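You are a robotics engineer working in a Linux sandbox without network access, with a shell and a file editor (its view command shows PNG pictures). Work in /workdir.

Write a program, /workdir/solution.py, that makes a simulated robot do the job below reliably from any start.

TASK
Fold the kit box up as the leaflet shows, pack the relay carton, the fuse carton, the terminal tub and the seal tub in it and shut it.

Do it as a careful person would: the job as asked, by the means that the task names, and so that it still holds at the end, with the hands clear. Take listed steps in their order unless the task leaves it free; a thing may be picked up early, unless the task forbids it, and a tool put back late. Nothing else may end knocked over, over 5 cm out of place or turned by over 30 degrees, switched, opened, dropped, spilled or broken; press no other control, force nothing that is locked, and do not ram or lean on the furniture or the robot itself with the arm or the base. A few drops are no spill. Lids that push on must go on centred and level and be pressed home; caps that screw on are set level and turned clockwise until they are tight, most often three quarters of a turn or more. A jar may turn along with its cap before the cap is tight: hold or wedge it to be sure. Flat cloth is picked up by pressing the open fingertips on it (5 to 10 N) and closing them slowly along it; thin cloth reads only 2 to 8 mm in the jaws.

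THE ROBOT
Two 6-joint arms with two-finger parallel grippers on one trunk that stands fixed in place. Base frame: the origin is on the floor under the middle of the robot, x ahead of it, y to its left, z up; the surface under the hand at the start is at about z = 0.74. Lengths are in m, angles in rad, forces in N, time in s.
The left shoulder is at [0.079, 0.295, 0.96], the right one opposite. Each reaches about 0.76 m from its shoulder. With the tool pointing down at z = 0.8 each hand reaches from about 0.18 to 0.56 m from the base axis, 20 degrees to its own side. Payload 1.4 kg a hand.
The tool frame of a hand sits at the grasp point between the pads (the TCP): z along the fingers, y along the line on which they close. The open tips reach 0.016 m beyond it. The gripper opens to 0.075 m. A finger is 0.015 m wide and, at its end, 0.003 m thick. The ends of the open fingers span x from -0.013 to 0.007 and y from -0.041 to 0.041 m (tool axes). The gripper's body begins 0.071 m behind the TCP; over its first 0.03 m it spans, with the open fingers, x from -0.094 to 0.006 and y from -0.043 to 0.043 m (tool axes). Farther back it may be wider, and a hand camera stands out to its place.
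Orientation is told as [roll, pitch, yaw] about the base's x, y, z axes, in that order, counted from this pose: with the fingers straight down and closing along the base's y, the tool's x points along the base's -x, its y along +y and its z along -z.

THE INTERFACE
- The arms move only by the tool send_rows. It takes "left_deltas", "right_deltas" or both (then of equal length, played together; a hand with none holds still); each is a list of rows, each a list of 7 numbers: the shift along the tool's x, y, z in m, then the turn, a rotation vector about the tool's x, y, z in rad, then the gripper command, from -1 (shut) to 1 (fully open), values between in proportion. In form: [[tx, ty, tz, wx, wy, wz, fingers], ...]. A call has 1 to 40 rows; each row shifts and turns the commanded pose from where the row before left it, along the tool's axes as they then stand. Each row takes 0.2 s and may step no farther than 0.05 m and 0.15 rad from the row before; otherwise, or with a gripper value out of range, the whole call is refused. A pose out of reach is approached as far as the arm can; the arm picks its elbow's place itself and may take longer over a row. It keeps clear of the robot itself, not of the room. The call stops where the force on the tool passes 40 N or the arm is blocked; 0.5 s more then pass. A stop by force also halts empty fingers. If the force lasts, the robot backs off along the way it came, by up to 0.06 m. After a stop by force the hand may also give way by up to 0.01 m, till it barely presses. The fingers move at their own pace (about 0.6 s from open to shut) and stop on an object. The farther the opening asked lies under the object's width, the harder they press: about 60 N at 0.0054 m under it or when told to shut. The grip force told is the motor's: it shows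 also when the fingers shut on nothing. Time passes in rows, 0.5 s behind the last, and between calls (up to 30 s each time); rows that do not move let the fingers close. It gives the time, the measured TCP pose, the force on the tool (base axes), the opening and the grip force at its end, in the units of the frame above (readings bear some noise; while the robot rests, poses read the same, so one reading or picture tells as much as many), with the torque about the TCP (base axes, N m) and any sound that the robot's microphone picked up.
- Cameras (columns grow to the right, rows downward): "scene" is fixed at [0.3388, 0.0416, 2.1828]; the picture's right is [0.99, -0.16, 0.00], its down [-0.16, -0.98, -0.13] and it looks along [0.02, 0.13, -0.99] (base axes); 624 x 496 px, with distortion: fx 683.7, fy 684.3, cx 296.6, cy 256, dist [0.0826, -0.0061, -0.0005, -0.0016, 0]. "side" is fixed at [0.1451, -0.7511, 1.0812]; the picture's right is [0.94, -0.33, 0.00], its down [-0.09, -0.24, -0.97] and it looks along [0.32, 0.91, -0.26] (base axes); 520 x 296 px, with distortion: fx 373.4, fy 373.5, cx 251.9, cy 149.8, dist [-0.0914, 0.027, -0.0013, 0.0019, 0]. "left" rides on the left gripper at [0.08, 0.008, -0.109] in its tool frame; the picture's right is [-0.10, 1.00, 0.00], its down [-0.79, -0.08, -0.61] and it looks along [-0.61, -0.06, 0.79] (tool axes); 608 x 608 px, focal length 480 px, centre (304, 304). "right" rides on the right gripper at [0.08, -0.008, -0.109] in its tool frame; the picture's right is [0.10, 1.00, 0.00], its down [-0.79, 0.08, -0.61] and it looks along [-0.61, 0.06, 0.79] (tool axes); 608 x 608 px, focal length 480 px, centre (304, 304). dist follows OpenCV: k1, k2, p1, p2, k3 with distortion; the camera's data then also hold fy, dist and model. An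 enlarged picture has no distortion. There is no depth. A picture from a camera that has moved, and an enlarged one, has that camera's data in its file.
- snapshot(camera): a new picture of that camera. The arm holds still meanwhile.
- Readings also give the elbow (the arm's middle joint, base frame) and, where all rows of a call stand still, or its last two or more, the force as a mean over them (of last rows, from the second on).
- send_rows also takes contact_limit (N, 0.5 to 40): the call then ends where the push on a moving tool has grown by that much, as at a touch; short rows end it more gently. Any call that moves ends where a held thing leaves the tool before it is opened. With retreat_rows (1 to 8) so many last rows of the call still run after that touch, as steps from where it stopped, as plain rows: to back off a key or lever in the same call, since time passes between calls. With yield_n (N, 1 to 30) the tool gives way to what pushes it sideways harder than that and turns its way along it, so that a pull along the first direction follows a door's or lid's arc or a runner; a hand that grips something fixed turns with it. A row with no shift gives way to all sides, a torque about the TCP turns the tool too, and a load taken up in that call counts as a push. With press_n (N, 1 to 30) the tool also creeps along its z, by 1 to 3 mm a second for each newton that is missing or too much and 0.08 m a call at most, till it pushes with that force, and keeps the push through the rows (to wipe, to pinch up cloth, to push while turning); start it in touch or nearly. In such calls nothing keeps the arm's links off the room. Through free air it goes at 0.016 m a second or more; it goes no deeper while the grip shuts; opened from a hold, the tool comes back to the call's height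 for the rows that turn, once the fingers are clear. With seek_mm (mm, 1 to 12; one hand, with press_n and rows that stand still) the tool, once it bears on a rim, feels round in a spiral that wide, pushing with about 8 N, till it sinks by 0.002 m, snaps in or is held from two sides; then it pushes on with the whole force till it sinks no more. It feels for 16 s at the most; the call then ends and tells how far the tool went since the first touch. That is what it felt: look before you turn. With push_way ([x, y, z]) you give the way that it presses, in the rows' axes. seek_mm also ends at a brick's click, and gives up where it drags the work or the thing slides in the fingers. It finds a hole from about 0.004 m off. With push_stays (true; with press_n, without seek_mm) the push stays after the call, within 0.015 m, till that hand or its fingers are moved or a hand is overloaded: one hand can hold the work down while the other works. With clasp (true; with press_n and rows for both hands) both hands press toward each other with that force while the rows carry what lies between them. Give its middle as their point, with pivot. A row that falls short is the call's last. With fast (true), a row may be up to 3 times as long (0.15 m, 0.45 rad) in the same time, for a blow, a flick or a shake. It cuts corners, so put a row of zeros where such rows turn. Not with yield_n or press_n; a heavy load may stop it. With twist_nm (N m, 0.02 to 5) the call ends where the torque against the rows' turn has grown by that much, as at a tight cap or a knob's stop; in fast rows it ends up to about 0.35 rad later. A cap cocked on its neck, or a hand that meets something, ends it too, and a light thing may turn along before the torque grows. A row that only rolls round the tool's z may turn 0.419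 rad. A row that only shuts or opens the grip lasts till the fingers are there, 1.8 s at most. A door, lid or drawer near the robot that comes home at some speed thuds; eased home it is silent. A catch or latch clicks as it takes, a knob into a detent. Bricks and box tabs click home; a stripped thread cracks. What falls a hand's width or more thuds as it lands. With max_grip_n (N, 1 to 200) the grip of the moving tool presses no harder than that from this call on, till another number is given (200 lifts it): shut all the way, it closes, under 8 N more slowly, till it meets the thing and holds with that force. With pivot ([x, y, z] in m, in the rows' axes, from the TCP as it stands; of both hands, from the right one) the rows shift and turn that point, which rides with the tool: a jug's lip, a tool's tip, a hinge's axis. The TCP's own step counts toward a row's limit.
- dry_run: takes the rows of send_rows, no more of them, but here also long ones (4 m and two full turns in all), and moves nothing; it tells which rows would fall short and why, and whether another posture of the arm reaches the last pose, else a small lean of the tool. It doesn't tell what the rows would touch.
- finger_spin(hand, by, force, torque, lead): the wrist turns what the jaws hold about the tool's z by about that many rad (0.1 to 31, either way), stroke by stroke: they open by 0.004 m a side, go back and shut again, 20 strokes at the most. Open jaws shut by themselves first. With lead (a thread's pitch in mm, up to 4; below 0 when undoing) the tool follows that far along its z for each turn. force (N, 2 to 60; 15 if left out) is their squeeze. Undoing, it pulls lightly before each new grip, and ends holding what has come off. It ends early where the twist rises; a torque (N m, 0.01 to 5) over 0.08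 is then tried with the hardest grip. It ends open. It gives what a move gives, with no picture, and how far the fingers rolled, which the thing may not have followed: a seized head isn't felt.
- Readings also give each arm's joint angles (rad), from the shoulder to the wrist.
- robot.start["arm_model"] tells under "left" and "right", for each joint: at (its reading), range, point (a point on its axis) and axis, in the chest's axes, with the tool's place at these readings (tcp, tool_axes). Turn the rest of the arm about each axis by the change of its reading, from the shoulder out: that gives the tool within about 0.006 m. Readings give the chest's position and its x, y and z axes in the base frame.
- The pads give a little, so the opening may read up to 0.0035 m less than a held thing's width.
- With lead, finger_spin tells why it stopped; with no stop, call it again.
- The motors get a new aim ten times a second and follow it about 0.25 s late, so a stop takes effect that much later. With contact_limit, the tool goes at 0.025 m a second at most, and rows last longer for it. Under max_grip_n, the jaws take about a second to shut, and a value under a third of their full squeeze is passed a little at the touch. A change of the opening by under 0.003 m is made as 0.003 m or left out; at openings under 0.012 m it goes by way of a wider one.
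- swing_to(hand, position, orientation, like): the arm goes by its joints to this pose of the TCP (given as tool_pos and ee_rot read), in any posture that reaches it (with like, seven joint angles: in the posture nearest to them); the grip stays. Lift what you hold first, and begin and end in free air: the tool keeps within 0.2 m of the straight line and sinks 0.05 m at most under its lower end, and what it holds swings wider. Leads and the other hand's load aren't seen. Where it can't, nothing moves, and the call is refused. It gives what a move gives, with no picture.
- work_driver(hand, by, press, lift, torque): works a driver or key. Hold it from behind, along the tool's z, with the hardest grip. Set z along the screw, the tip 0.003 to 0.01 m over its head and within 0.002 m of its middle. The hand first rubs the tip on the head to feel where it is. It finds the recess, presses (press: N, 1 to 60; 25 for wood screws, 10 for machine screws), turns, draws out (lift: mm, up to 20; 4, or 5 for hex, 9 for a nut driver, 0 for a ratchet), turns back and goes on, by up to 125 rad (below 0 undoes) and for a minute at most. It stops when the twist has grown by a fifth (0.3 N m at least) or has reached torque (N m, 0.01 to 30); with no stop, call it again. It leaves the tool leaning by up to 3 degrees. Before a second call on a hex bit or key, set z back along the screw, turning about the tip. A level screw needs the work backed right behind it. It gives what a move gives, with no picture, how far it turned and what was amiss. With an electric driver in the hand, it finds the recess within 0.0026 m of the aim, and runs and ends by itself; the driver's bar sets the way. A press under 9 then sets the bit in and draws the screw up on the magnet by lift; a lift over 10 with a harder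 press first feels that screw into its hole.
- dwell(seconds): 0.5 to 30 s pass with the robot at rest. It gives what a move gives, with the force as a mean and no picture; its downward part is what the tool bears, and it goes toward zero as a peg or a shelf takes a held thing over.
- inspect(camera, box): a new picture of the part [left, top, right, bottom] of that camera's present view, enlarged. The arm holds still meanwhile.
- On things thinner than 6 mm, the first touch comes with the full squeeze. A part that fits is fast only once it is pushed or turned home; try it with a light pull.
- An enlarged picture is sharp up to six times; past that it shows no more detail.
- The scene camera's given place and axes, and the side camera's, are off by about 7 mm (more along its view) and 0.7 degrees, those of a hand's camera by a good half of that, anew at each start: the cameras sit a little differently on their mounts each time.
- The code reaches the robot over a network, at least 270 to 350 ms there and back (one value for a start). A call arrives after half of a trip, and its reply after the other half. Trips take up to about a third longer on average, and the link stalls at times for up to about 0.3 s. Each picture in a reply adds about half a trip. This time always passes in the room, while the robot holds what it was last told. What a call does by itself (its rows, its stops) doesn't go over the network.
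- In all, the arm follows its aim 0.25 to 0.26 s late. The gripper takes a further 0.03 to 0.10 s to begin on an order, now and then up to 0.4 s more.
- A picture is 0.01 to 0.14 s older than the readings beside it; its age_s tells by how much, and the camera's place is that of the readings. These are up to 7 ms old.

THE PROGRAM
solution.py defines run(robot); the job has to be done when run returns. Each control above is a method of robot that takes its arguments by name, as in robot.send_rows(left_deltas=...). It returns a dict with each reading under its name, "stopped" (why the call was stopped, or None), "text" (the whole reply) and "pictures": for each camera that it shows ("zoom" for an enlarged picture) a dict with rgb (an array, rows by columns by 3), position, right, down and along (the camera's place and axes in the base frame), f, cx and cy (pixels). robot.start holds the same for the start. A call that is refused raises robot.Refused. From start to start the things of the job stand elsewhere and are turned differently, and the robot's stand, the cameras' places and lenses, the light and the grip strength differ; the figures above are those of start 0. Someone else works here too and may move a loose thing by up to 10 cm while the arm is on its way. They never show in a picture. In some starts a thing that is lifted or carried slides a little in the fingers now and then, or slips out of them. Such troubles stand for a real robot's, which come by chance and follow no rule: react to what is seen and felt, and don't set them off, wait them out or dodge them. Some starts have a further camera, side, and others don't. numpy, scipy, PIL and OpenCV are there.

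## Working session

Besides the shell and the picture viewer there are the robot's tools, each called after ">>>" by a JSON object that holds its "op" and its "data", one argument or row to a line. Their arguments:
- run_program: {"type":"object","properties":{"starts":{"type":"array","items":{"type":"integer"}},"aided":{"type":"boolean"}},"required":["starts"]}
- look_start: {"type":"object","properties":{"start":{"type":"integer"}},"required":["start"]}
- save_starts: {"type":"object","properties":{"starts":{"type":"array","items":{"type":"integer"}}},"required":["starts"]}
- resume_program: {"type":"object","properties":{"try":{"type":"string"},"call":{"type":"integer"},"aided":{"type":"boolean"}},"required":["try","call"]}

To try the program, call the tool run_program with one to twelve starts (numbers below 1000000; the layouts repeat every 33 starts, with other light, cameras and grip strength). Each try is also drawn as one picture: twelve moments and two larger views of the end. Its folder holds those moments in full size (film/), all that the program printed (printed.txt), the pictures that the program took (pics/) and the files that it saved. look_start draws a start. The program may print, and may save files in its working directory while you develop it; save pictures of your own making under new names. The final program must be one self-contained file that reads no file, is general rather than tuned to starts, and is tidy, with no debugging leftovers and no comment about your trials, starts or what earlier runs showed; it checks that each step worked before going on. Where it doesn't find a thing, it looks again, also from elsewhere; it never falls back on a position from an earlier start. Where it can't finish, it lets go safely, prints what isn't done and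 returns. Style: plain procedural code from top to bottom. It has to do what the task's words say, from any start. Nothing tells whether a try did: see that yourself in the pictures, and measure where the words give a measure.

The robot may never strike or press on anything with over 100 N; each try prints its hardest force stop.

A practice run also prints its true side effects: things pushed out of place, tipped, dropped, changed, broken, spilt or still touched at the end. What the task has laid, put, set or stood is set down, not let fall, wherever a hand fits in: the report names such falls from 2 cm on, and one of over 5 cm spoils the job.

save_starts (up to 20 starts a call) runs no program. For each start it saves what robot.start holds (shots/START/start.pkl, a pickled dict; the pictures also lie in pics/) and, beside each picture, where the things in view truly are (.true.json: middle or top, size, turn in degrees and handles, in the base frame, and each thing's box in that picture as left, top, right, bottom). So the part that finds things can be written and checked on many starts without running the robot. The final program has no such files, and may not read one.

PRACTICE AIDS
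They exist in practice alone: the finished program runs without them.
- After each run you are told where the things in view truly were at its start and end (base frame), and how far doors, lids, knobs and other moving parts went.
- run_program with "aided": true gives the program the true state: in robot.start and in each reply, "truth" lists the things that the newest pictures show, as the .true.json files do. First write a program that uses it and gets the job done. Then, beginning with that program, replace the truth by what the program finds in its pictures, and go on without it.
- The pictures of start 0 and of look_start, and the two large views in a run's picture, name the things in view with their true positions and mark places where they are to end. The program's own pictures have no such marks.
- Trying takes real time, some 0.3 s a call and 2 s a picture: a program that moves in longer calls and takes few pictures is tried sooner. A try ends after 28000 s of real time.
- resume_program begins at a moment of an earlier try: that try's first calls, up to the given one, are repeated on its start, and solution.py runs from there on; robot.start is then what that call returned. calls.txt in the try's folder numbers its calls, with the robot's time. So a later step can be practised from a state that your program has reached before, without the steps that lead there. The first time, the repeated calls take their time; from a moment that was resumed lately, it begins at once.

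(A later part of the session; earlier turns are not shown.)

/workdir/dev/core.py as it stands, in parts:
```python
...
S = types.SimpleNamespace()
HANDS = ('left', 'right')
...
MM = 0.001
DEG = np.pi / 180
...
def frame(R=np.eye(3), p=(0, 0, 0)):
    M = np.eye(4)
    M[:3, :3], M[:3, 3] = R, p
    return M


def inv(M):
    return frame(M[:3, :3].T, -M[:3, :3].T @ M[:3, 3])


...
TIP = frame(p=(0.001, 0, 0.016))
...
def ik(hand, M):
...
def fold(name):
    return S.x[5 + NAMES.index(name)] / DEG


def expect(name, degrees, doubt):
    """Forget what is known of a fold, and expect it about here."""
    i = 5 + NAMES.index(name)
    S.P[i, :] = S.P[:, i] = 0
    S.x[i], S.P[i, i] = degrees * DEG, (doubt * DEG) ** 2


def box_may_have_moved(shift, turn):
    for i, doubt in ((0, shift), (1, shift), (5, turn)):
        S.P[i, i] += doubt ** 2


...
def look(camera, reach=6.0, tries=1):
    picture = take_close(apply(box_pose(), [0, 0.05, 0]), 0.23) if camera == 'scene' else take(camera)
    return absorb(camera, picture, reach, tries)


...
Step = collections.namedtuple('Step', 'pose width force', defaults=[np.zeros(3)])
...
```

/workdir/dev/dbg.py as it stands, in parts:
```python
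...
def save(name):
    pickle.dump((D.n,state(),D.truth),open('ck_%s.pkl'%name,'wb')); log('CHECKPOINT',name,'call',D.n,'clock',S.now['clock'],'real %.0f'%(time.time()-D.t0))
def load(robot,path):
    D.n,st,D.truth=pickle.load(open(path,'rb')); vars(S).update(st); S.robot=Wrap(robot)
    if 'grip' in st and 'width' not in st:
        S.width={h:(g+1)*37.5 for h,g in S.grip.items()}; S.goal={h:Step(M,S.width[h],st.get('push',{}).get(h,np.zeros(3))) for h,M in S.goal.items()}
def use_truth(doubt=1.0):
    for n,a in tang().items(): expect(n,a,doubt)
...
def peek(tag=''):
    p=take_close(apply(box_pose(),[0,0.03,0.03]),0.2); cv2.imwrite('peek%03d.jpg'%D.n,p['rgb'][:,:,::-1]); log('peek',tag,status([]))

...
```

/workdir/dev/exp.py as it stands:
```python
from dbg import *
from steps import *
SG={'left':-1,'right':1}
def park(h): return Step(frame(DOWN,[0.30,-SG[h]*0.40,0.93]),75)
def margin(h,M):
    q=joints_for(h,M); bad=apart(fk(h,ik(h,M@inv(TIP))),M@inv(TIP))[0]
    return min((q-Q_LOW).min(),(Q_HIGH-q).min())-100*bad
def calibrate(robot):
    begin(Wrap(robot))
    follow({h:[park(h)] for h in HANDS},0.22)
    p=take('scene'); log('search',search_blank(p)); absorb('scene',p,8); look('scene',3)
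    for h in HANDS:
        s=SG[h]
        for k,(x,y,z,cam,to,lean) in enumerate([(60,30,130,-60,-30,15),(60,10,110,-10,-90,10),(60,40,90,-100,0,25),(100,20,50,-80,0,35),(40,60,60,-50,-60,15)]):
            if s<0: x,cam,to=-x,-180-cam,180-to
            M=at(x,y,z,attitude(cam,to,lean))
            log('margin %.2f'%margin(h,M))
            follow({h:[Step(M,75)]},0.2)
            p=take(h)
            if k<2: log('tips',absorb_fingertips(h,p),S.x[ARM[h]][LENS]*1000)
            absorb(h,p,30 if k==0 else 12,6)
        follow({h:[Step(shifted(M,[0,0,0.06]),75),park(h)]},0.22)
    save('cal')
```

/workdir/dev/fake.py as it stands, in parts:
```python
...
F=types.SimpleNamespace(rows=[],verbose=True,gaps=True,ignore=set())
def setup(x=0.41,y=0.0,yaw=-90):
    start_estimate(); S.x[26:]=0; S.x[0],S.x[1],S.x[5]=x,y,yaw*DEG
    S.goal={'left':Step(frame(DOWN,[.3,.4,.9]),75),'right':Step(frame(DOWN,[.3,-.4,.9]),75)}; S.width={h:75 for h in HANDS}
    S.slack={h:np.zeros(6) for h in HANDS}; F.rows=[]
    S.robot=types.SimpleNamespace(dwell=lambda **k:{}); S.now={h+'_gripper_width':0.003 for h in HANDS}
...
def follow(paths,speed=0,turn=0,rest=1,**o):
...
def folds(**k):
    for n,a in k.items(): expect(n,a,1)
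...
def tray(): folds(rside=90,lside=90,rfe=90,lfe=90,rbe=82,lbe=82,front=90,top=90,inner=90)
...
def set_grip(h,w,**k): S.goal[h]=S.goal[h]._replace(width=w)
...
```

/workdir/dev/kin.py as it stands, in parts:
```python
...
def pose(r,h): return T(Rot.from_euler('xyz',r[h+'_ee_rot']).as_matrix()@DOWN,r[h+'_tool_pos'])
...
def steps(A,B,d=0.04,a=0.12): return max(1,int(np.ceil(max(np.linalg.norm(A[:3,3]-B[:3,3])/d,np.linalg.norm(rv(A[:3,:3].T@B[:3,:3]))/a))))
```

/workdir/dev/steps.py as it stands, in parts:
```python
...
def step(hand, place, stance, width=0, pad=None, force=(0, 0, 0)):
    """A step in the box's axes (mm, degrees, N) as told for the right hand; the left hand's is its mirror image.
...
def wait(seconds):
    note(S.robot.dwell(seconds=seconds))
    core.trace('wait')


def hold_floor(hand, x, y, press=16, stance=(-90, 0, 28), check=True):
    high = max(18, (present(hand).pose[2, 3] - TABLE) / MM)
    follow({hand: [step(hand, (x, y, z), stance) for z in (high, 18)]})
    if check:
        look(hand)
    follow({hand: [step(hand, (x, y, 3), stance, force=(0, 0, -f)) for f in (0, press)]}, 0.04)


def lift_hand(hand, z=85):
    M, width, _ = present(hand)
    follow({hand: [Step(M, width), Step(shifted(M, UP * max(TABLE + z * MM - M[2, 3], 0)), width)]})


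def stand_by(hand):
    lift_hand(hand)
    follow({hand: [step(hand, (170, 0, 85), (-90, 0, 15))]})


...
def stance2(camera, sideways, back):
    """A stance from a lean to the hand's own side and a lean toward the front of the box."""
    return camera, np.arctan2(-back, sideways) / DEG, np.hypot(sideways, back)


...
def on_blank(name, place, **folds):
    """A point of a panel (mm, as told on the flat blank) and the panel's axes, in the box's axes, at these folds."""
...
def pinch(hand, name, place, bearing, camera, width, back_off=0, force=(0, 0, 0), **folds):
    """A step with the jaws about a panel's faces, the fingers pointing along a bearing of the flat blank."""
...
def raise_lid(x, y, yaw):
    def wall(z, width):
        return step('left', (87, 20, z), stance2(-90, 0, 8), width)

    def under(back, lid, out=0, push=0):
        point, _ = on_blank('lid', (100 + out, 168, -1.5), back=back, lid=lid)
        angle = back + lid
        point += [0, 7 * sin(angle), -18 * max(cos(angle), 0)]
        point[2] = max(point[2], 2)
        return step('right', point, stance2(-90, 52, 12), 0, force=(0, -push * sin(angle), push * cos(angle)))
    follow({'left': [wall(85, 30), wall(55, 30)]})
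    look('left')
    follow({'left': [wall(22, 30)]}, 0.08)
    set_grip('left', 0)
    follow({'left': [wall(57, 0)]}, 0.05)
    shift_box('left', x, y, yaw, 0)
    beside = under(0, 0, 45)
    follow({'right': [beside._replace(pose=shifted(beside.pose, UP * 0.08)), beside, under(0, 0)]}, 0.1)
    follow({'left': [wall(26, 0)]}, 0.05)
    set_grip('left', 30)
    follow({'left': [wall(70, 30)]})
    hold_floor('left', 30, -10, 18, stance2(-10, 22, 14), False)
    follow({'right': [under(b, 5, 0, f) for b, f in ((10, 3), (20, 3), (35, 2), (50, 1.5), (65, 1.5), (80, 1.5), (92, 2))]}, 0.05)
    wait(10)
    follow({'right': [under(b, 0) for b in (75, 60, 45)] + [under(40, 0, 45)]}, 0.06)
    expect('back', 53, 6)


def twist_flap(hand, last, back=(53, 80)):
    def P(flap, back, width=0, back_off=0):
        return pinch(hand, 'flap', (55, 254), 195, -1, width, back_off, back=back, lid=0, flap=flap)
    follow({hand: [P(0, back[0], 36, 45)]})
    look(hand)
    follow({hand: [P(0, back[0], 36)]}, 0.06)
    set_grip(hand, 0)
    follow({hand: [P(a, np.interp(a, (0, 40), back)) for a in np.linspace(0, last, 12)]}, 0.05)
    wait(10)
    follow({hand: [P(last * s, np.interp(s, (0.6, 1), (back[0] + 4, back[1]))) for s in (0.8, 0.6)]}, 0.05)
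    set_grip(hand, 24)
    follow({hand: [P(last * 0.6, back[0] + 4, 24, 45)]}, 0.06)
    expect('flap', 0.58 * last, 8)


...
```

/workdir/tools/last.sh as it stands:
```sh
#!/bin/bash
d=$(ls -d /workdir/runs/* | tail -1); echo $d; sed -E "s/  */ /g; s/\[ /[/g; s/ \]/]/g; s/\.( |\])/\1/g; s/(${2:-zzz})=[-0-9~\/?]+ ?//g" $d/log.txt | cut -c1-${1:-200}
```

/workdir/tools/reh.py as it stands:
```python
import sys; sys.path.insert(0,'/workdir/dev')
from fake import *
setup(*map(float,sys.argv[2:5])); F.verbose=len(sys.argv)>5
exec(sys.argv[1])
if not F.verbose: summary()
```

View /workdir/view/leaf.png

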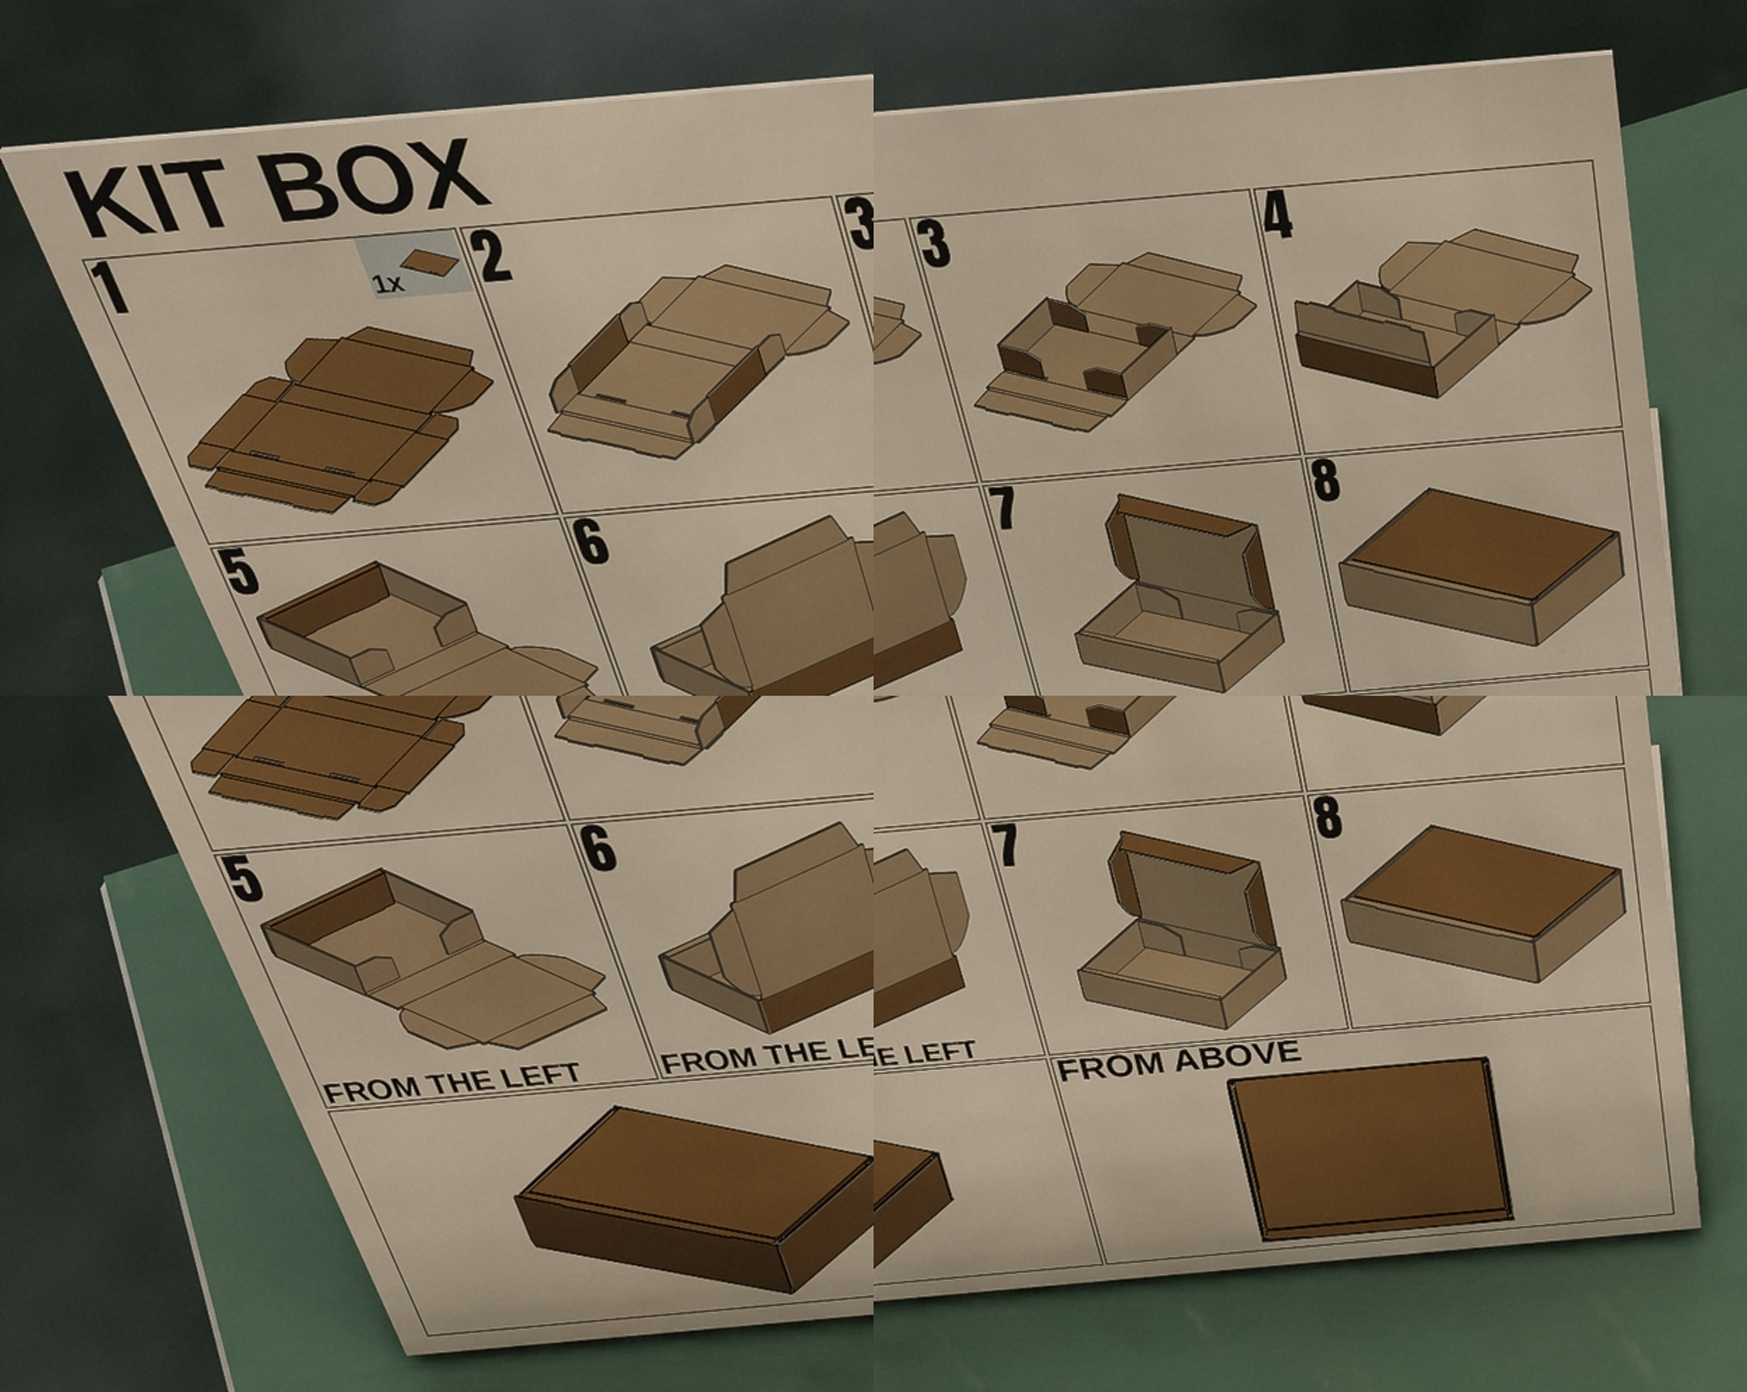

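```bash
cd /workdir
cat > tools/flapsearch.py <<'E'
import sys; sys.path.insert(0,'/workdir/dev')
from fake import *
xc=float(sys.argv[1])
for back in (90,78):
  for bearing in (195,210,225,240,270):
    for cam in (1,-1):
        setup(xc,0,-90); tray(); folds(back=back)
        L=pinch('left','rwing',(97,192),210,1,0,back=back,lid=0,rwing=0); S.goal['left']=L
        out=[]
        for a in (0,30,60,90,110,130,150):
            folds(flap=a)
            st=pinch('right','flap',(45 if bearing<215 else 30,250),bearing,cam,3,back=back,lid=0,flap=a)
            S.goal['right']=st; F.verbose=False; F.rows=[]; F.ignore={'flap'}
            follow({'right':[st]}); _,jm,gp,mx,mz,cg=F.rows[-1]
            out.append('%d:j%.2f%s g%.0f c%s z%.0f'%(a,jm[0],jm[1][1],gp[0]*1000,'%.0f'%(cg[0]*1000) if cg[0]<.03 else '-',mz[0]*1000))
        print(back,bearing,cam,' | '.join(out))
setup(xc,0,-90); tray(); folds(back=90)
for cam in (1,-1):
    st=pinch('right','rwing',(97,192),210,cam,0,back=90,lid=0,rwing=0); print(cam,st.pose[:3,0]*100, ik('right',st.pose@inv(TIP))/DEG)
E
python3 tools/flapsearch.py 0.39
```

```text
90 195 1 0:j0.315 g148 c10 z118 | 30:j0.415 g147 c10 z116 | 60:j0.484 g146 c10 z127 | 90:j-0.144 g143 c10 z125 | 110:j-0.454 g141 c8 z78 | 130:j-0.644 g139 c3 z43 | 150:j-0.764 g138 c-1 z23
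90 195 -1 0:j-0.096 g148 c-0 z109 | 30:j0.076 g147 c-1 z96 | 60:j0.276 g146 c-1 z101 | 90:j0.114 g143 c-1 z125 | 110:j-0.154 g141 c-1 z98 | 130:j-0.394 g139 c-1 z54 | 150:j-0.614 g138 c-1 z25
90 210 1 0:j0.565 g147 c11 z157 | 30:j0.725 g146 c11 z149 | 60:j0.503 g144 c11 z147 | 90:j-0.244 g141 c11 z125 | 110:j-0.644 g139 c9 z73 | 130:j-0.844 g138 c-1 z24 | 150:j-0.944 g137 c-1 z-11
90 210 -1 0:j0.136 g147 c4 z140 | 30:j0.196 g146 c4 z122 | 60:j0.326 g144 c4 z117 | 90:j-0.034 g141 c0 z125 | 110:j-0.404 g139 c-1 z89 | 130:j-0.684 g138 c-1 z37 | 150:j-0.894 g137 c-1 z1
90 225 1 0:j0.714 g132 c12 z198 | 30:j0.986 g131 c12 z185 | 60:j0.543 g128 c12 z167 | 90:j-0.234 g125 c12 z125 | 110:j-0.694 g123 c10 z64 | 130:j-0.904 g122 c-1 z3 | 150:j-0.974 g121 c-1 z-39
90 225 -1 0:j0.126 g132 c12 z173 | 30:j0.166 g131 c12 z152 | 60:j0.296 g128 c12 z134 | 90:j-0.144 g125 c12 z125 | 110:j-0.574 g123 c5 z83 | 130:j-0.844 g122 c-1 z27 | 150:j-1.014 g121 c-1 z-12
90 240 1 0:j0.454 g106 c13 z238 | 30:j1.036 g105 c13 z219 | 60:j0.643 g117 c13 z174 | 90:j-0.174 g124 c13 z125 | 110:j-0.704 g120 c11 z58 | 130:j-0.934 g117 c-1 z-10 | 150:j-0.984 g114 c-1 z-60
90 240 -1 0:j0.106 g130 c13 z207 | 30:j0.126 g129 c13 z182 | 60:j0.256 g127 c13 z151 | 90:j-0.224 g124 c13 z125 | 110:j-0.724 g122 c11 z73 | 130:j-0.984 g121 c-1 z19 | 150:j-1.104 g120 c-1 z-22
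90 270 1 0:j-0.433 g53 c12 z261 | 30:j0.734 g45 c16 z234 | 60:j0.755 g55 c16 z181 | 90:j0.084 g88 c16 z125 | 110:j-0.674 g81 c13 z59 | 130:j-0.934 g68 c-1 z-20 | 150:j-0.914 g59 c-1 z-74
90 270 -1 0:j-0.036 g68 c16 z269 | 30:j-0.096 g62 c16 z234 | 60:j0.026 g83 c16 z181 | 90:j-0.154 g121 c16 z125 | 110:j-0.864 g122 c13 z61 | 130:j-1.134 g110 c-1 z-16 | 150:j-1.174 g100 c-1 z-72
78 195 1 0:j0.265 g148 c10 z112 | 30:j0.365 g147 c10 z111 | 60:j0.445 g146 c10 z118 | 90:j0.184 g143 c10 z129 | 110:j-0.184 g141 c8 z102 | 130:j-0.434 g139 c3 z59 | 150:j-0.594 g138 c-1 z29
78 195 -1 0:j-0.106 g148 c-0 z98 | 30:j0.036 g147 c-1 z96 | 60:j0.216 g146 c-1 z93 | 90:j0.384 g143 c-1 z110 | 110:j0.104 g141 c-1 z115 | 130:j-0.164 g139 c-1 z76 | 150:j-0.394 g138 c-1 z37
78 210 1 0:j0.495 g147 c11 z150 | 30:j0.645 g146 c11 z148 | 60:j0.763 g144 c11 z144 | 90:j0.174 g141 c11 z133 | 110:j-0.314 g139 c9 z99 | 130:j-0.624 g138 c5 z50 | 150:j-0.784 g137 c-1 z4
78 210 -1 0:j0.156 g147 c4 z128 | 30:j0.186 g146 c4 z125 | 60:j0.286 g144 c4 z114 | 90:j0.314 g141 c0 z116 | 110:j-0.094 g139 c-1 z111 | 130:j-0.414 g138 c-1 z63 | 150:j-0.664 g137 c-1 z17
78 225 1 0:j0.163 g132 c12 z190 | 30:j0.955 g131 c12 z187 | 60:j0.823 g128 c12 z171 | 90:j0.224 g125 c12 z137 | 110:j-0.354 g123 c10 z99 | 130:j-0.694 g122 c6 z34 | 150:j-0.834 g121 c-1 z-21
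78 225 -1 0:j0.156 g132 c12 z160 | 30:j0.166 g131 c12 z157 | 60:j0.256 g128 c12 z136 | 90:j0.264 g125 c12 z123 | 110:j-0.234 g123 c5 z108 | 130:j-0.584 g122 c-1 z55 | 150:j-0.804 g121 c-1 z5
78 240 1 0:j-0.483 g109 c12 z220 | 30:j0.894 g105 c13 z225 | 60:j0.916 g117 c13 z191 | 90:j0.324 g124 c13 z140 | 110:j-0.334 g120 c11 z99 | 130:j-0.724 g117 c-1 z25 | 150:j-0.864 g114 c-1 z-35
78 240 -1 0:j0.124 g130 c13 z194 | 30:j0.136 g129 c13 z190 | 60:j0.216 g127 c13 z160 | 90:j0.254 g124 c13 z131 | 110:j-0.344 g122 c11 z106 | 130:j-0.724 g121 c7 z46 | 150:j-0.924 g120 c-1 z-1
78 270 1 0:j-1.174 g82 c- z225 | 30:j0.334 g45 c16 z247 | 60:j0.955 g55 c16 z200 | 90:j0.645 g88 c16 z143 | 110:j-0.204 g81 c13 z103 | 130:j-0.704 g68 c-0 z23 | 150:j-0.834 g59 c-1 z-47
78 270 -1 0:j-0.804 g67 c25 z238 | 30:j-0.046 g62 c16 z247 | 60:j-0.006 g83 c16 z200 | 90:j0.296 g121 c16 z143 | 110:j-0.404 g122 c13 z103 | 130:j-0.884 g110 c-0 z28 | 150:j-1.044 g100 c-1 z-44
1 [ -0. -50. -87.] [ 10.  32.  10. -58. -59. -71.]
-1 [ 0. 50. 87.] [  3.  42.  12. -60. -60.  97.]
```

```bash
cd /workdir && cat > tools/flapsearch.py <<'E'
import sys; sys.path.insert(0,'/workdir/dev')
from fake import *
xc=float(sys.argv[1])
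for bearing,cam in ((210,1),(225,1),(240,1),(210,-1),(225,-1)):
        setup(xc,0,-90); tray()
        S.goal['left']=step('left',(30,-10,3),stance2(-10,22,14))
        out=[]
        for back,a in ((56,30),(85,0),(80,20),(65,60),(50,100),(50,120),(40,130),(40,140),(30,140),(30,150)):
            folds(flap=a,back=back)
            st=pinch('right','flap',(45 if bearing<215 else 30,250),bearing,cam,3,back=back,lid=0,flap=a)
            S.goal['right']=st; F.verbose=False; F.rows=[]; F.ignore={'flap'}
            follow({'right':[st]}); _,jm,gp,mx,mz,cg=F.rows[-1]
            out.append('%d/%d:j%.2f%s g%.0f c%s'%(back,a,jm[0],jm[1][-1],gp[0]*1000,'%.0f'%(cg[0]*1000) if cg[0]<.03 else '-'))
        print(bearing,cam,' | '.join(out))
E
python3 tools/flapsearch.py 0.39; python3 tools/flapsearch.py 0.42
```

```text
210 1 56/30:j0.393 g120 c11 | 85/0:j0.535 g55 c11 | 80/20:j0.605 g58 c11 | 65/60:j0.705 g44 c11 | 50/100:j0.706 g47 c10 | 50/120:j0.204 g39 c7 | 40/130:j0.224 g50 c5 | 40/140:j0.014 g50 c3 | 30/140:j0.224 g64 c3 | 30/150:j0.034 g61 c-1
225 1 56/30:j-0.293 g99 c10 | 85/0:j0.534 g43 c12 | 80/20:j0.895 g40 c12 | 65/60:j0.906 g5 c12 | 50/100:j0.736 g10 c11 | 50/120:j0.224 g1 c8 | 40/130:j0.224 g14 c6 | 40/140:j-0.024 g13 c4 | 30/140:j0.214 g29 c4 | 30/150:j-0.014 g25 c-1
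240 1 56/30:j-0.593 g66 c20 | 85/0:j0.224 g39 c13 | 80/20:j0.674 g31 c13 | 65/60:j0.946 g-11 c13 | 50/100:j0.776 g-12 c12 | 50/120:j0.274 g-17 c9 | 40/130:j0.274 g-0 c7 | 40/140:j0.004 g6 c5 | 30/140:j0.264 g7 c5 | 30/150:j0.014 g9 c2
210 -1 56/30:j0.196 g129 c4 | 85/0:j0.146 g55 c4 | 80/20:j0.166 g63 c4 | 65/60:j0.256 g86 c4 | 50/100:j0.356 g71 c-1 | 50/120:j0.404 g73 c-1 | 40/130:j0.434 g75 c-1 | 40/140:j0.244 g75 c-1 | 30/140:j0.446 g81 c-1 | 30/150:j0.274 g81 c-1
225 -1 56/30:j0.186 g113 c12 | 85/0:j0.136 g47 c12 | 80/20:j0.146 g54 c12 | 65/60:j0.226 g47 c12 | 50/100:j0.336 g16 c9 | 50/120:j0.314 g22 c1 | 40/130:j0.334 g21 c-1 | 40/140:j0.114 g20 c-1 | 30/140:j0.334 g28 c-1 | 30/150:j0.134 g33 c-1
210 1 56/30:j-0.283 g118 c10 | 85/0:j0.525 g55 c11 | 80/20:j0.595 g58 c11 | 65/60:j0.685 g45 c11 | 50/100:j0.696 g48 c10 | 50/120:j0.304 g39 c7 | 40/130:j0.314 g50 c5 | 40/140:j0.114 g50 c3 | 30/140:j0.324 g64 c3 | 30/150:j0.134 g61 c-1
225 1 56/30:j-0.573 g78 c20 | 85/0:j0.394 g43 c12 | 80/20:j0.823 g40 c12 | 65/60:j0.876 g6 c12 | 50/100:j0.726 g10 c11 | 50/120:j0.304 g1 c8 | 40/130:j0.314 g14 c6 | 40/140:j0.084 g13 c4 | 30/140:j0.314 g29 c4 | 30/150:j0.094 g25 c-1
240 1 56/30:j-0.863 g44 c- | 85/0:j-0.313 g34 c10 | 80/20:j0.573 g30 c13 | 65/60:j0.916 g-12 c13 | 50/100:j0.756 g-13 c12 | 50/120:j0.354 g-17 c9 | 40/130:j0.354 g2 c7 | 40/140:j0.094 g6 c5 | 30/140:j0.354 g9 c5 | 30/150:j0.104 g9 c2
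210 -1 56/30:j0.216 g128 c4 | 85/0:j0.166 g55 c4 | 80/20:j0.186 g62 c4 | 65/60:j0.266 g88 c4 | 50/100:j0.366 g73 c-1 | 50/120:j0.446 g73 c-1 | 40/130:j0.456 g75 c-1 | 40/140:j0.354 g75 c-1 | 30/140:j0.456 g81 c-1 | 30/150:j0.394 g81 c-1
225 -1 56/30:j-0.293 g111 c11 | 85/0:j0.156 g46 c12 | 80/20:j0.176 g54 c12 | 65/60:j0.246 g49 c12 | 50/100:j0.346 g17 c9 | 50/120:j0.404 g22 c1 | 40/130:j0.424 g21 c-1 | 40/140:j0.224 g20 c-1 | 30/140:j0.444 g28 c-1 | 30/150:j0.244 g33 c-1
```

```bash
cd /workdir && python3 - <<'E'
s=open('dev/steps.py').read()
s=s[:s.index('def twist_flap')]
s=s.replace("hold_floor('left', 30, -10, 18, stance2(-10, 22, 14), False)","hold_floor('left', 36, -10, 18, stance2(-10, 27, 16), False)")
s+='''def take_lid(hand, name, place, camera, upright=86):
    """Put the open jaws about a panel of the leaning lid, draw the lid upright with them and shut them."""
    def P(back, width, back_off=0):
        there = pinch(hand, name, place, 210, camera, width, back=back, lid=0, **{name: 0}).pose
        held = pinch(hand, name, place, 210, camera, width, back=upright, lid=0, **{name: 0}).pose
        return Step(frame(held[:3, :3], there[:3, 3] - back_off * MM * held[:3, 2]), width)
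    leaning = fold('back') + fold('lid')
    follow({hand: [P(leaning + 4, 60, 55)]})
    look(hand)
    follow({hand: [P(leaning + 4, 60), P((leaning + upright) / 2 + 4, 44), P(upright, 16)]}, 0.07)
    set_grip(hand, 0)
    expect('back', upright, 3)


def twist_flap(hand, last=138):
    def P(flap, back, width=0, back_off=0):
        return pinch(hand, 'flap', (50, 251), 210, 1, width, back_off, back=back, lid=0, flap=flap)
    take_lid(hand, 'flap', (50, 251), 1)
    follow({hand: [P(a, np.interp(a, (0, 20, 100, 140), (86, 80, 50, 32))) for a in np.linspace(0, last, 12)]}, 0.05, 0.4)
    wait(10)
    follow({hand: [P(last * 0.8, 44), P(last * 0.6, 54)]}, 0.05, 0.4)
    set_grip(hand, 24)
    follow({hand: [P(last * 0.6, 54, 24, 50)]}, 0.06)
    expect('flap', 0.6 * last, 8)
    expect('back', 52, 6)


def twist_wings(last=112):
    def P(hand, wing, back=86, width=0, back_off=0):
        return pinch(hand, 'rwing', (99, 190), 210, -1, width, back_off, back=back, lid=0, rwing=wing)

    def both(pairs, **options):
        follow({hand: [P(hand, pair[k], **options) for pair in pairs] for k, hand in enumerate(HANDS)}, 0.05, 0.4)
    take_lid('right', 'rwing', (99, 190), -1)
    lift_hand('left')
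    follow({'left': [step('left', (170, 0, 100), (-60, 0, 40)), P('left', 0, 86, 50, 55)]})
    look('left')
    follow({'left': [P('left', 0, 86, 50), P('left', 0, 86, 16)]}, 0.07)
    set_grip('left', 0)
    both([(a, a) for a in range(15, 76, 15)] + [(70, 95), (66, last)])
    wait(10)
    both([(85, 85), (last, 66)])
    wait(10)
    both([(85, 66), (66, 66)])
    both([(66, 66)], width=20)
    both([(66, 66)], width=20, back_off=45)
    expect('lwing', 64, 8)
    expect('rwing', 64, 8)
    expect('back', 54, 6)
'''
open('dev/steps.py','w').write(s)
E
python3 tools/reh.py "tray(); stand_by('left'); stand_by('right'); raise_lid(0.39,0,-90); F.ignore={'flap','rwing','lwing'}; twist_flap('right'); twist_wings()" 0.432 0 -91 v
```

```text
lift_hand l    j 0.47 l4@0 gap 545 fore/fore@0 x 80 fore z 244 body 
stand_by l     j 0.53 l4@0 gap 485 body/finger@0 x 338 finger z 155 body 
lift_hand r    j 0.47 r4@0 gap 485 body/finger@0 x 80 fore z 244 body 
stand_by r     j 0.53 r4@0 gap 300 body/body@0 x 336 finger z 155 body 
raise_lid l    j 0.56 l4@0 gap 167 nose/nose@1 x 432 finger z 137 body card 16 finger/lside@1
raise_lid l    j 0.75 l4@0 gap 164 nose/body@0 x 334 cam z 104 body card 13 finger/lside@0
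raise_lid l    j 0.65 l4@0 gap 166 nose/nose@0 x 435 finger z 139 body card 10 finger/lside@0
shift_box l    j 0.69 l4@0 gap 167 nose/nose@0 x 392 finger z 139 body card 10 finger/lside@0
raise_lid r    j 0.61 r3@0 gap 181 nose/body@0 x 430 cam z 18 body 
raise_lid l    j 0.86 l4@0 gap 190 body/body@0 x 292 cam z 108 body card -1 finger/lside@0
raise_lid l    j 0.72 l4@0 gap 189 finger/body@0 x 293 cam z 123 body card 13 finger/lside@0
hold_floor l   j 0.91 l3@1 gap 180 finger/cam@1 x 282 cam z 67 cam card 22 finger/inner@1
hold_floor l   j 0.84 l3@1 gap 175 finger/cam@0 x 310 body z 52 cam card 11 finger/inner@0
raise_lid r    j 0.62 r5@1 gap 105 finger/finger@6 x 337 cam z 21 body 
raise_lid r    j 0.64 r5@3 gap 126 body/finger@0 x 369 cam z 67 body 
take_lid r     j 0.09 r3@0 gap 153 nose/finger@0 x 275 fore z 96 cam 
take_lid r     j 0.19 r3@0 gap 73 nose/finger@2 x 181 fore z 127 cam card 24 finger/lid@1
twist_flap r   j 0.19 r4@11 gap 68 body/finger@9 x 149 fore z 58 body card -1 finger/lid@9
twist_flap r   j 0.59 r4@0 gap 70 body/body@0 x 419 body z 97 cam card -1 finger/lid@0
twist_flap r   j 0.64 r5@0 gap 80 nose/finger@0 x 518 cam z 122 cam card 10 finger/lid@0
take_lid r     j -0.43 r6@0 gap 143 nose/finger@0 x 401 body z 79 body 
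take_lid r     j 0.39 r6@2 gap 102 body/finger@2 x 419 body z 56 body card 18 finger/lid@0
lift_hand l    j 0.90 l3@0 gap 106 body/finger@0 x 310 body z 52 cam card 11 finger/inner@0
twist_wings l  j 0.40 l4@1 gap 165 finger/finger@0 x 307 cam z 97 body 
twist_wings l  j 0.39 l6@0 gap 192 finger/finger@1 x 404 finger z 77 body card 14 finger/lid@1
both l+r       j -1.08 l6@3 gap 11 body/nose@6 x 288 motor z 79 body card 10 finger/lid@6
both l+r       j -0.99 r6@1 gap 11 nose/body@1 x 288 motor z 87 body card 10 finger/lid@1
both l+r       j -0.99 l6@1 gap 119 nose/nose@0 x 289 motor z 87 body card 12 finger/lid@0
both l+r       j -0.99 l6@0 gap 153 finger/finger@0 x 291 motor z 87 body card 15 finger/lid@0
both l+r       j -0.99 l6@0 gap 164 finger/finger@0 x 265 body z 95 body card 27 finger/lid@0
```

```bash
cd /workdir && cat > tools/wingsearch.py <<'E'
import sys; sys.path.insert(0,'/workdir/dev')
from fake import *
xc=float(sys.argv[1])
for bearing,y in ((195,172),(205,172),(215,172),(205,185),(215,185),(225,185)):
        setup(xc,0,-90); tray(); folds(flap=82)
        out=[]
        for back,a,b in ((56,0,0),(86,0,0),(86,45,45),(86,80,80),(86,112,66),(75,112,66),(86,112,55)):
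            folds(rwing=a,lwing=b,back=back)
            P=lambda h,a:pinch(h,'rwing',(99,y),bearing,1,3,back=back,lid=0,rwing=a)
            st=P('right',a); S.goal['left']=P('left',b)
            if back<60:
                st=P('right',0); back=86; st=Step(frame(P('right',0).pose[:3,:3],st.pose[:3,3]),60); back=56
            S.goal['right']=st; F.verbose=False; F.rows=[]; F.ignore={'rwing'}
            follow({'right':[st]}); _,jm,gp,mx,mz,cg=F.rows[-1]
            out.append('%d/%d:j%.2f%s g%.0f c%s z%.0f'%(back,a,jm[0],jm[1][-1],gp[0]*1000,'%.0f%s'%(cg[0]*1000,cg[2][:2]) if cg[0]<.03 else '-',mz[0]*1000))
        print(bearing,y,' | '.join(out))
E
python3 tools/wingsearch.py 0.39
```

```text
195 172 56/0:j0.235 g196 c26li z21 | 86/0:j0.235 g195 c14li z39 | 86/45:j0.494 g181 c14li z47 | 86/80:j0.513 g102 c14li z51 | 86/112:j0.415 g21 c5fr z50 | 75/112:j0.575 g19 c7fl z75 | 86/112:j0.415 g39 c5fr z50
205 172 56/0:j0.415 g195 c25li z47 | 86/0:j0.415 g193 c13li z64 | 86/45:j0.623 g176 c13li z73 | 86/80:j0.633 g84 c10fl z77 | 86/112:j0.575 g16 c-1fl z76 | 75/112:j0.735 g17 c-1fl z102 | 86/112:j0.575 g30 c-1fl z76
215 172 56/0:j0.585 g196 c21li z73 | 86/0:j0.595 g191 c12li z91 | 86/45:j0.793 g144 c12li z100 | 86/80:j0.803 g67 c4fl z104 | 86/112:j0.745 g15 c-1fl z103 | 75/112:j0.885 g15 c-1fl z129 | 86/112:j0.745 g26 c-1fl z103
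205 185 56/0:j0.415 g196 c25li z57 | 86/0:j0.415 g193 c13li z77 | 86/45:j0.643 g176 c13li z86 | 86/80:j0.653 g84 c9fl z90 | 86/112:j0.575 g17 c-1fl z89 | 75/112:j0.735 g17 c-1fl z115 | 86/112:j0.575 g30 c-1fl z89
215 185 56/0:j0.585 g198 c21li z84 | 86/0:j0.595 g191 c12li z104 | 86/45:j0.813 g144 c12li z113 | 86/80:j0.823 g67 c5fl z117 | 86/112:j0.745 g15 c-1fl z116 | 75/112:j0.874 g15 c-1fl z142 | 86/112:j0.745 g26 c-1fl z116
225 185 56/0:j0.554 g176 c15li z111 | 86/0:j0.704 g164 c11li z131 | 86/45:j1.013 g111 c11li z140 | 86/80:j1.023 g52 c1fl z144 | 86/112:j0.905 g11 c-1fl z143 | 75/112:j0.674 g13 c-1fl z168 | 86/112:j0.905 g26 c-1fl z143
```

```bash
cd /workdir && python3 - <<'E'
s=open('dev/steps.py').read()
s=s.replace("def take_lid(hand, name, place, camera, upright=86):","def take_lid(hand, name, place, bearing, upright=86):")
s=s.replace("pinch(hand, name, place, 210, camera,","pinch(hand, name, place, bearing, 1,")
s=s.replace("take_lid(hand, 'flap', (50, 251), 1)","take_lid(hand, 'flap', (50, 251), 210)")
s=s.replace("pinch(hand, 'rwing', (99, 190), 210, -1, width","pinch(hand, 'rwing', (100, 174), 198, 1, width")
s=s.replace("take_lid('right', 'rwing', (99, 190), -1)","take_lid('right', 'rwing', (100, 174), 198)")
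s=s.replace("""    both([(a, a) for a in range(15, 76, 15)] + [(70, 95), (66, last)])
    wait(10)
    both([(85, 85), (last, 66)])
    wait(10)
    both([(85, 66), (66, 66)])
""","""    both([(a, a) for a in (15, 30, 45)] + [(45, a) for a in np.linspace(60, last, 4)])
    wait(10)
    both([(60, 95), (78, 78), (95, 60), (last, 48)])
    wait(10)
    both([(95, 56), (80, 62), (66, 66)])
""")
open('dev/steps.py','w').write(s)
E
python3 tools/reh.py "tray(); stand_by('left'); stand_by('right'); F.verbose=False; raise_lid(0.39,0,-90); F.verbose=True; F.ignore={'flap','rwing','lwing'}; twist_flap('right'); twist_wings()" 0.432 0 -91 v | tail -16
```

```text
stand_by r     j 0.53 r4@0 gap 300 body/body@0 x 336 finger z 155 body 
take_lid r     j 0.09 r3@0 gap 153 nose/finger@0 x 275 fore z 96 cam 
take_lid r     j 0.19 r3@0 gap 73 nose/finger@2 x 181 fore z 127 cam card 24 finger/lid@1
twist_flap r   j 0.19 r4@11 gap 68 body/finger@9 x 149 fore z 58 body card -1 finger/lid@9
twist_flap r   j 0.59 r4@0 gap 70 body/body@0 x 419 body z 97 cam card -1 finger/lid@0
twist_flap r   j 0.64 r5@0 gap 80 nose/finger@0 x 518 cam z 122 cam card 10 finger/lid@0
take_lid r     j 0.28 r5@0 gap 134 nose/finger@0 x 456 finger z 47 cam 
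take_lid r     j 0.28 r5@0 gap 105 body/finger@2 x 423 body z 30 cam card 20 finger/lid@0
lift_hand l    j 0.90 l3@0 gap 109 body/finger@0 x 310 body z 52 cam card 11 finger/inner@0
twist_wings l  j 0.28 l5@1 gap 173 finger/finger@0 x 307 cam z 65 cam 
twist_wings l  j 0.28 l5@0 gap 196 finger/finger@1 x 408 finger z 48 cam card 16 finger/lid@1
both l+r       j 0.45 r5@0 gap 48 body/nose@6 x 265 cam z 51 cam card 12 finger/lid@6
both l+r       j 0.46 l5@3 gap 44 nose/body@3 x 265 cam z 57 cam card 12 finger/lid@3
both l+r       j 0.47 r3@1 gap 104 nose/body@0 x 265 cam z 58 cam card 14 finger/lid@0
both l+r       j 0.47 l3@0 gap 140 finger/body@0 x 275 cam z 59 cam card 17 finger/lid@0
both l+r       j 0.32 l3@0 gap 152 finger/body@0 x 237 cam z 65 cam 
```

```bash
cd /workdir && sed -i "s/(100, 174), 198/(100, 178), 202/g" dev/steps.py && cat > solution.py <<'E'
import sys; sys.path.insert(0,'/workdir/dev')
from exp import *
def run(robot):
    load(robot,'/workdir/runs/039_start24/ck_tray.pkl')
    use_truth(2); box_may_have_moved(0.003,0.02); look('scene')
    raise_lid(0.39,0,-90); box_may_have_moved(0.003,0.02); wait(1); look('scene',12); peek()
    save('raised')
    twist_flap('right'); wait(1); peek()
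    save('flap')
    twist_wings(); stand_by('left'); stand_by('right'); peek()
    save('wings')
E
```

```text
(no output)
```

>>> {"op": "resume_program", "data": {
  "try": "039_start24",
  "call": 148,
  "aided": true
}}

```text
start 24: the program crashed; ended at 473 s after 24 calls; force stops 0; side effects: kit box is still touched; picture: runs/040_start24/film.png
truly, at the start (base frame, m): kit box middle [0.393, 0.037, 0.741], turned -81.0 degrees; relay carton middle [0.569, 0.239, 0.755], turned -139.0 degrees; kit box inside top [0.395, 0.038, 0.743], turned -81.0 degrees; fuse carton middle [0.562, 0.323, 0.75], turned -135.0 degrees; terminal tub middle [0.363, -0.221, 0.753], turned -41.0 degrees; seal tub middle [0.435, -0.215, 0.751], turned 36.0 degrees; kit box right front ear middle [0.321, -0.084, 0.741], turned to -0.0 degrees (shut 90.0, open 0.0); kit box right side middle [0.411, -0.069, 0.741], turned to 0.0 degrees (shut 90.0, open 0.0); kit box front wall middle [0.306, 0.023, 0.741], turned to -0.0 degrees (shut 90.0, open 0.0); kit box wall top middle [0.281, 0.019, 0.741], turned to -0.0 degrees (shut 90.0, open 0.0); kit box inner wall middle [0.257, 0.015, 0.741], turned to -0.0 degrees (shut 90.0, open 0.0); kit box right back ear middle [0.497, -0.055, 0.741], turned to 0.0 degrees (shut 90.0, open 0.0); kit box back wall middle [0.48, 0.052, 0.741], turned to -0.0 degrees (shut 90.0, open 0.0); kit box left front ear middle [0.286, 0.129, 0.741], turned to -0.0 degrees (shut 90.0, open 0.0); kit box left side middle [0.375, 0.144, 0.741], turned to 0.0 degrees (shut 90.0, open 0.0); kit box right lid wing middle [0.581, -0.031, 0.741], turned to 0.0 degrees (shut 90.0, open 0.0)
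truly, at the end (base frame, m): kit box middle [0.396, 0.006, 0.741], turned -90.0 degrees; relay carton middle [0.569, 0.239, 0.755], turned -139.0 degrees; kit box inside top [0.397, 0.006, 0.743], turned -90.0 degrees; fuse carton middle [0.562, 0.323, 0.75], turned -135.0 degrees; terminal tub middle [0.363, -0.221, 0.753], turned -41.0 degrees; seal tub middle [0.435, -0.215, 0.751], turned 36.0 degrees; kit box left side middle [0.395, 0.091, 0.763], turned to 91.8 degrees (shut 90.0, open 0.0); kit box inner wall middle [0.336, 0.005, 0.764], turned to 95.7 degrees (shut 90.0, open 0.0); kit box front wall middle [0.329, 0.005, 0.763], turned to 89.4 degrees (shut 90.0, open 0.0); kit box wall top middle [0.332, 0.005, 0.785], turned to 83.3 degrees (shut 90.0, open 0.0); kit box left back ear middle [0.459, 0.067, 0.762], turned to 88.0 degrees (shut 90.0, open 0.0); kit box lid flap middle [0.587, 0.007, 0.875], turned to 0.0 degrees (shut 90.0, open 0.0); kit box right lid wing middle [0.536, -0.092, 0.82], turned to 1.5 degrees (shut 90.0, open 0.0); kit box back wall middle [0.477, 0.006, 0.757], turned to 46.4 degrees (shut 90.0, open 0.0); kit box lid middle [0.534, 0.006, 0.818], turned to 0.7 degrees (shut 90.0, open 0.0); kit box right side middle [0.396, -0.081, 0.763], turned to 88.7 degrees (shut 90.0, open 0.0)
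truly, parts that move: kit box right front ear turns from 90 (shut) to 0 (open) degrees: -0 at the start, -0 to 89.7 on the way, 89.5 at the end; kit box right side turns from 90 (shut) to 0 (open) degrees: 0 at the start, 0 to 88.7 on the way, 88.7 at the end; kit box front wall turns from 90 (shut) to 0 (open) degrees: -0 at the start, -0 to 89.6 on the way, 89.4 at the end; kit box wall top turns from 90 (shut) to 0 (open) degrees: -0 at the start, -0 to 83.3 on the way, 83.3 at the end; kit box inner wall turns from 90 (shut) to 0 (open) degrees: -0 at the start, -0 to 103.7 on the way, 95.7 at the end; kit box right back ear turns from 90 (shut) to 0 (open) degrees: 0 at the start, 0 to 90.1 on the way, 88.7 at the end; kit box back wall turns from 90 (shut) to 0 (open) degrees: -0 at the start, -0.4 to 90.6 on the way, 46.4 at the end; kit box left front ear turns from 90 (shut) to 0 (open) degrees: -0 at the start, -0 to 89.5 on the way, 89.5 at the end
short
```

```bash
cd /workdir && tools/last.sh 230 'rside|lside|rfe|lfe|front|top|inner'
```

```text
/workdir/runs/040_start24
[149] look scene True fit 0.90 n 536 0.1s jump box [425.3 -5.3] -91.1 (432 -3 742 y-91 t0) rbe=89~2/89 lbe=87~2/87 
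[150] raise_lid L[-86.2 19.6 55.6] e[0.8 -0.4 0.6] F[0 1 2] w30 | rbe=89 lbe=87 (432 -3 742 y-91 t0)
[151] look left True fit 0.92 n 262 0.1s jump [0.5 -0.8 -0.6] box [426 -4.9] -91.1 (432 -3 742 y-91 t0) rbe=89~2/89 lbe=87~2/87 
[152] raise_lid L[-86.5 18.3 23.5] e[0.5 -1.7 1.5] F[1 0 2] w30 | rbe=89 lbe=87 (432 -3 742 y-91 t0)
[154] raise_lid L[-87.8 16.2 51] e[-0.8 -3.8 -6] F[0 1 -2] w2 | rbe=88 lbe=87 (430 -2 771 y-91 t0)
[155] shift_box L[-89.5 17 52.1] e[-2.5 -3 -4.9] F[2 4 -1] w2 | rbe=88 lbe=87 (395 5 771 y-90 t1)
[156] raise_lid R[100 169.2 3.9] e[0 1.2 1.9] F[1 5 -1] w0 | rbe=88 lbe=87 (395 4 771 y-90 t1)
[157] raise_lid L[-89.9 17 24.8] e[-2.9 -3 -1.2] F[0 1 2] w2 | rbe=88 lbe=87 back=6 lid=2 rwing=2 (395 5 746 y-90 t1)
[159] raise_lid L[-88.5 18.8 66.9] e[-1.5 -1.2 -3.1] F[0 0 -2] w30 | rbe=88 lbe=87 back=1 lid=1 rwing=2 (395 6 749 y-90 t5)
[160] hold_floor L[-36.8 -11.3 16.5] e[-0.8 -1.3 -1.5] F[0 0 2] w0 | rbe=88 lbe=87 back=1 lid=1 rwing=2 (395 6 749 y-90 t5)
[161] hold_floor L[-42.7 -15.8 1.6] e[-6.7 -5.8 -1.4] F[-2 -2 26] w0 | rbe=88 lbe=87 back=8 lid=4 rwing=3 (395 6 741 y-89 t0)
[162] raise_lid R[105.3 62.5 91.3] e[5.3 -3.8 -11.4] F[2 7 -2] w0 | rbe=90 lbe=90 back=91 rwing=5 (395 6 741 y-90 t0)
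[163] wait | rbe=90 lbe=90 back=91 rwing=5 (395 6 741 y-90 t0) t455 real 112
[164] raise_lid R[147 150 51.1] e[2 0.3 -0.7] F[0 -7 2] w0 | rbe=89 lbe=88 back=46 rwing=2 (395 6 741 y-90 t0)
[165] wait | rbe=89 lbe=88 back=46 rwing=2 (395 6 741 y-90 t0) t461 real 121
[166] look scene True fit 0.85 n 476 0.1s jump box [389.6 4.1] -89.5 (395 6 741 y-90 t0) rbe=89~2/89 lbe=87~2/88 back=48~1/46
[167] peek | rbe=89 lbe=88 back=46 rwing=2 (395 6 741 y-90 t0)
[167] CHECKPOINT raised call 167 clock 460.9 real 124
[168] take_lid R[99.8 172.2 172.1] e[2.1 -10 -2] F[2 -2 0] w60 | lbe=88 back=46 rwing=2 (395 6 741 y-90 t0)
[169] look right True fit 0.73 n 225 0.1s jump [0.1 -0.1 0.1] box [388.2 4.1] -89.5 (395 6 741 y-90 t0) rbe=89~2/89 lbe=87~2/88 back=47~0/46
[170] STOPPED stopped in row 14 (right hand): the arm was blocked; the commanded pose is now the measured one
[170] TEXT ['stops so far: 1', 'stopped in row 14 (right hand): the arm was blocked; the commanded pose is now the measured one']
[170] take_lid R[50.5 153.2 163.9] e F[0 0 -1] w16 | lbe=88 back=46 rwing=2 (396 6 741 y-90 t0)
[171] TEXT ['stops so far: 1']
[172] TEXT ['right hand out of reach, approached as far as the arm can: row 1 (row 1: joint 3, 4 at its end (1 is at the shoulder); short by 0.012 m and 0.017 rad)', 'stops so far: 1']
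```

```bash
cd /workdir && python3 - <<'E'
s=open('dev/steps.py').read()
s=s.replace("""        point, _ = on_blank('lid', (100 + out, 168, -1.5), back=back, lid=lid)
        angle = back + lid
""","""        angle = back + lid
        point, _ = on_blank('lid', (96 + out, np.interp(angle, (30, 90), (168, 196)), -1.5), back=back, lid=lid)
""")
s=s.replace("""    wait(10)
    follow({'right': [under(b, 0) for b in (75, 60, 45)] + [under(40, 0, 45)]}, 0.06)
    expect('back', 53, 6)
""","""    follow({'right': [under(91, a, 0, f) for a, f in ((15, 4), (28, 4), (40, 3))]}, 0.05)
    wait(10)
    follow({'right': [under(b, a) for b, a in ((75, 30), (60, 24), (45, 15))] + [under(42, 12, 45)]}, 0.06)
    expect('back', 48, 6)
    expect('lid', 20, 6)
""")
s=s.replace("hold_floor('left', 36, -10, 18, stance2(-10, 27, 16), False)","hold_floor('left', 36, -14, 18, stance2(-10, 27, 22), False)")
open('dev/steps.py','w').write(s)
E
python3 tools/reh.py "tray(); stand_by('left'); stand_by('right'); raise_lid(0.39,0,-90)
for a in (20,30,40,50):
    folds(back=91,lid=a); follow({'left':[present('left')]})
" 0.432 0 -91 v | tail -9
```

```text
hold_floor l   j 0.80 l3@1 gap 181 finger/cam@1 x 271 cam z 60 cam card 13 finger/inner@1
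hold_floor l   j 0.73 l3@1 gap 176 finger/cam@0 x 279 wrist z 45 cam card 1 finger/inner@0
raise_lid r    j 0.63 r5@1 gap 105 body/finger@6 x 406 cam z 21 body 
raise_lid r    j 0.67 r5@0 gap 87 finger/finger@2 x 385 body z 126 body 
raise_lid r    j 0.65 r5@3 gap 92 finger/finger@0 x 397 cam z 91 body 
<module> l     j 0.73 l3@0 gap 201 body/finger@0 x 279 wrist z 45 cam card 1 finger/inner@0
<module> l     j 0.73 l3@0 gap 201 body/finger@0 x 279 wrist z 45 cam card 1 finger/inner@0
<module> l     j 0.73 l3@0 gap 201 body/finger@0 x 279 wrist z 45 cam card -1 finger/lid@0
<module> l     j 0.73 l3@0 gap 201 body/finger@0 x 279 wrist z 45 cam card -1 body/lwing@0
```

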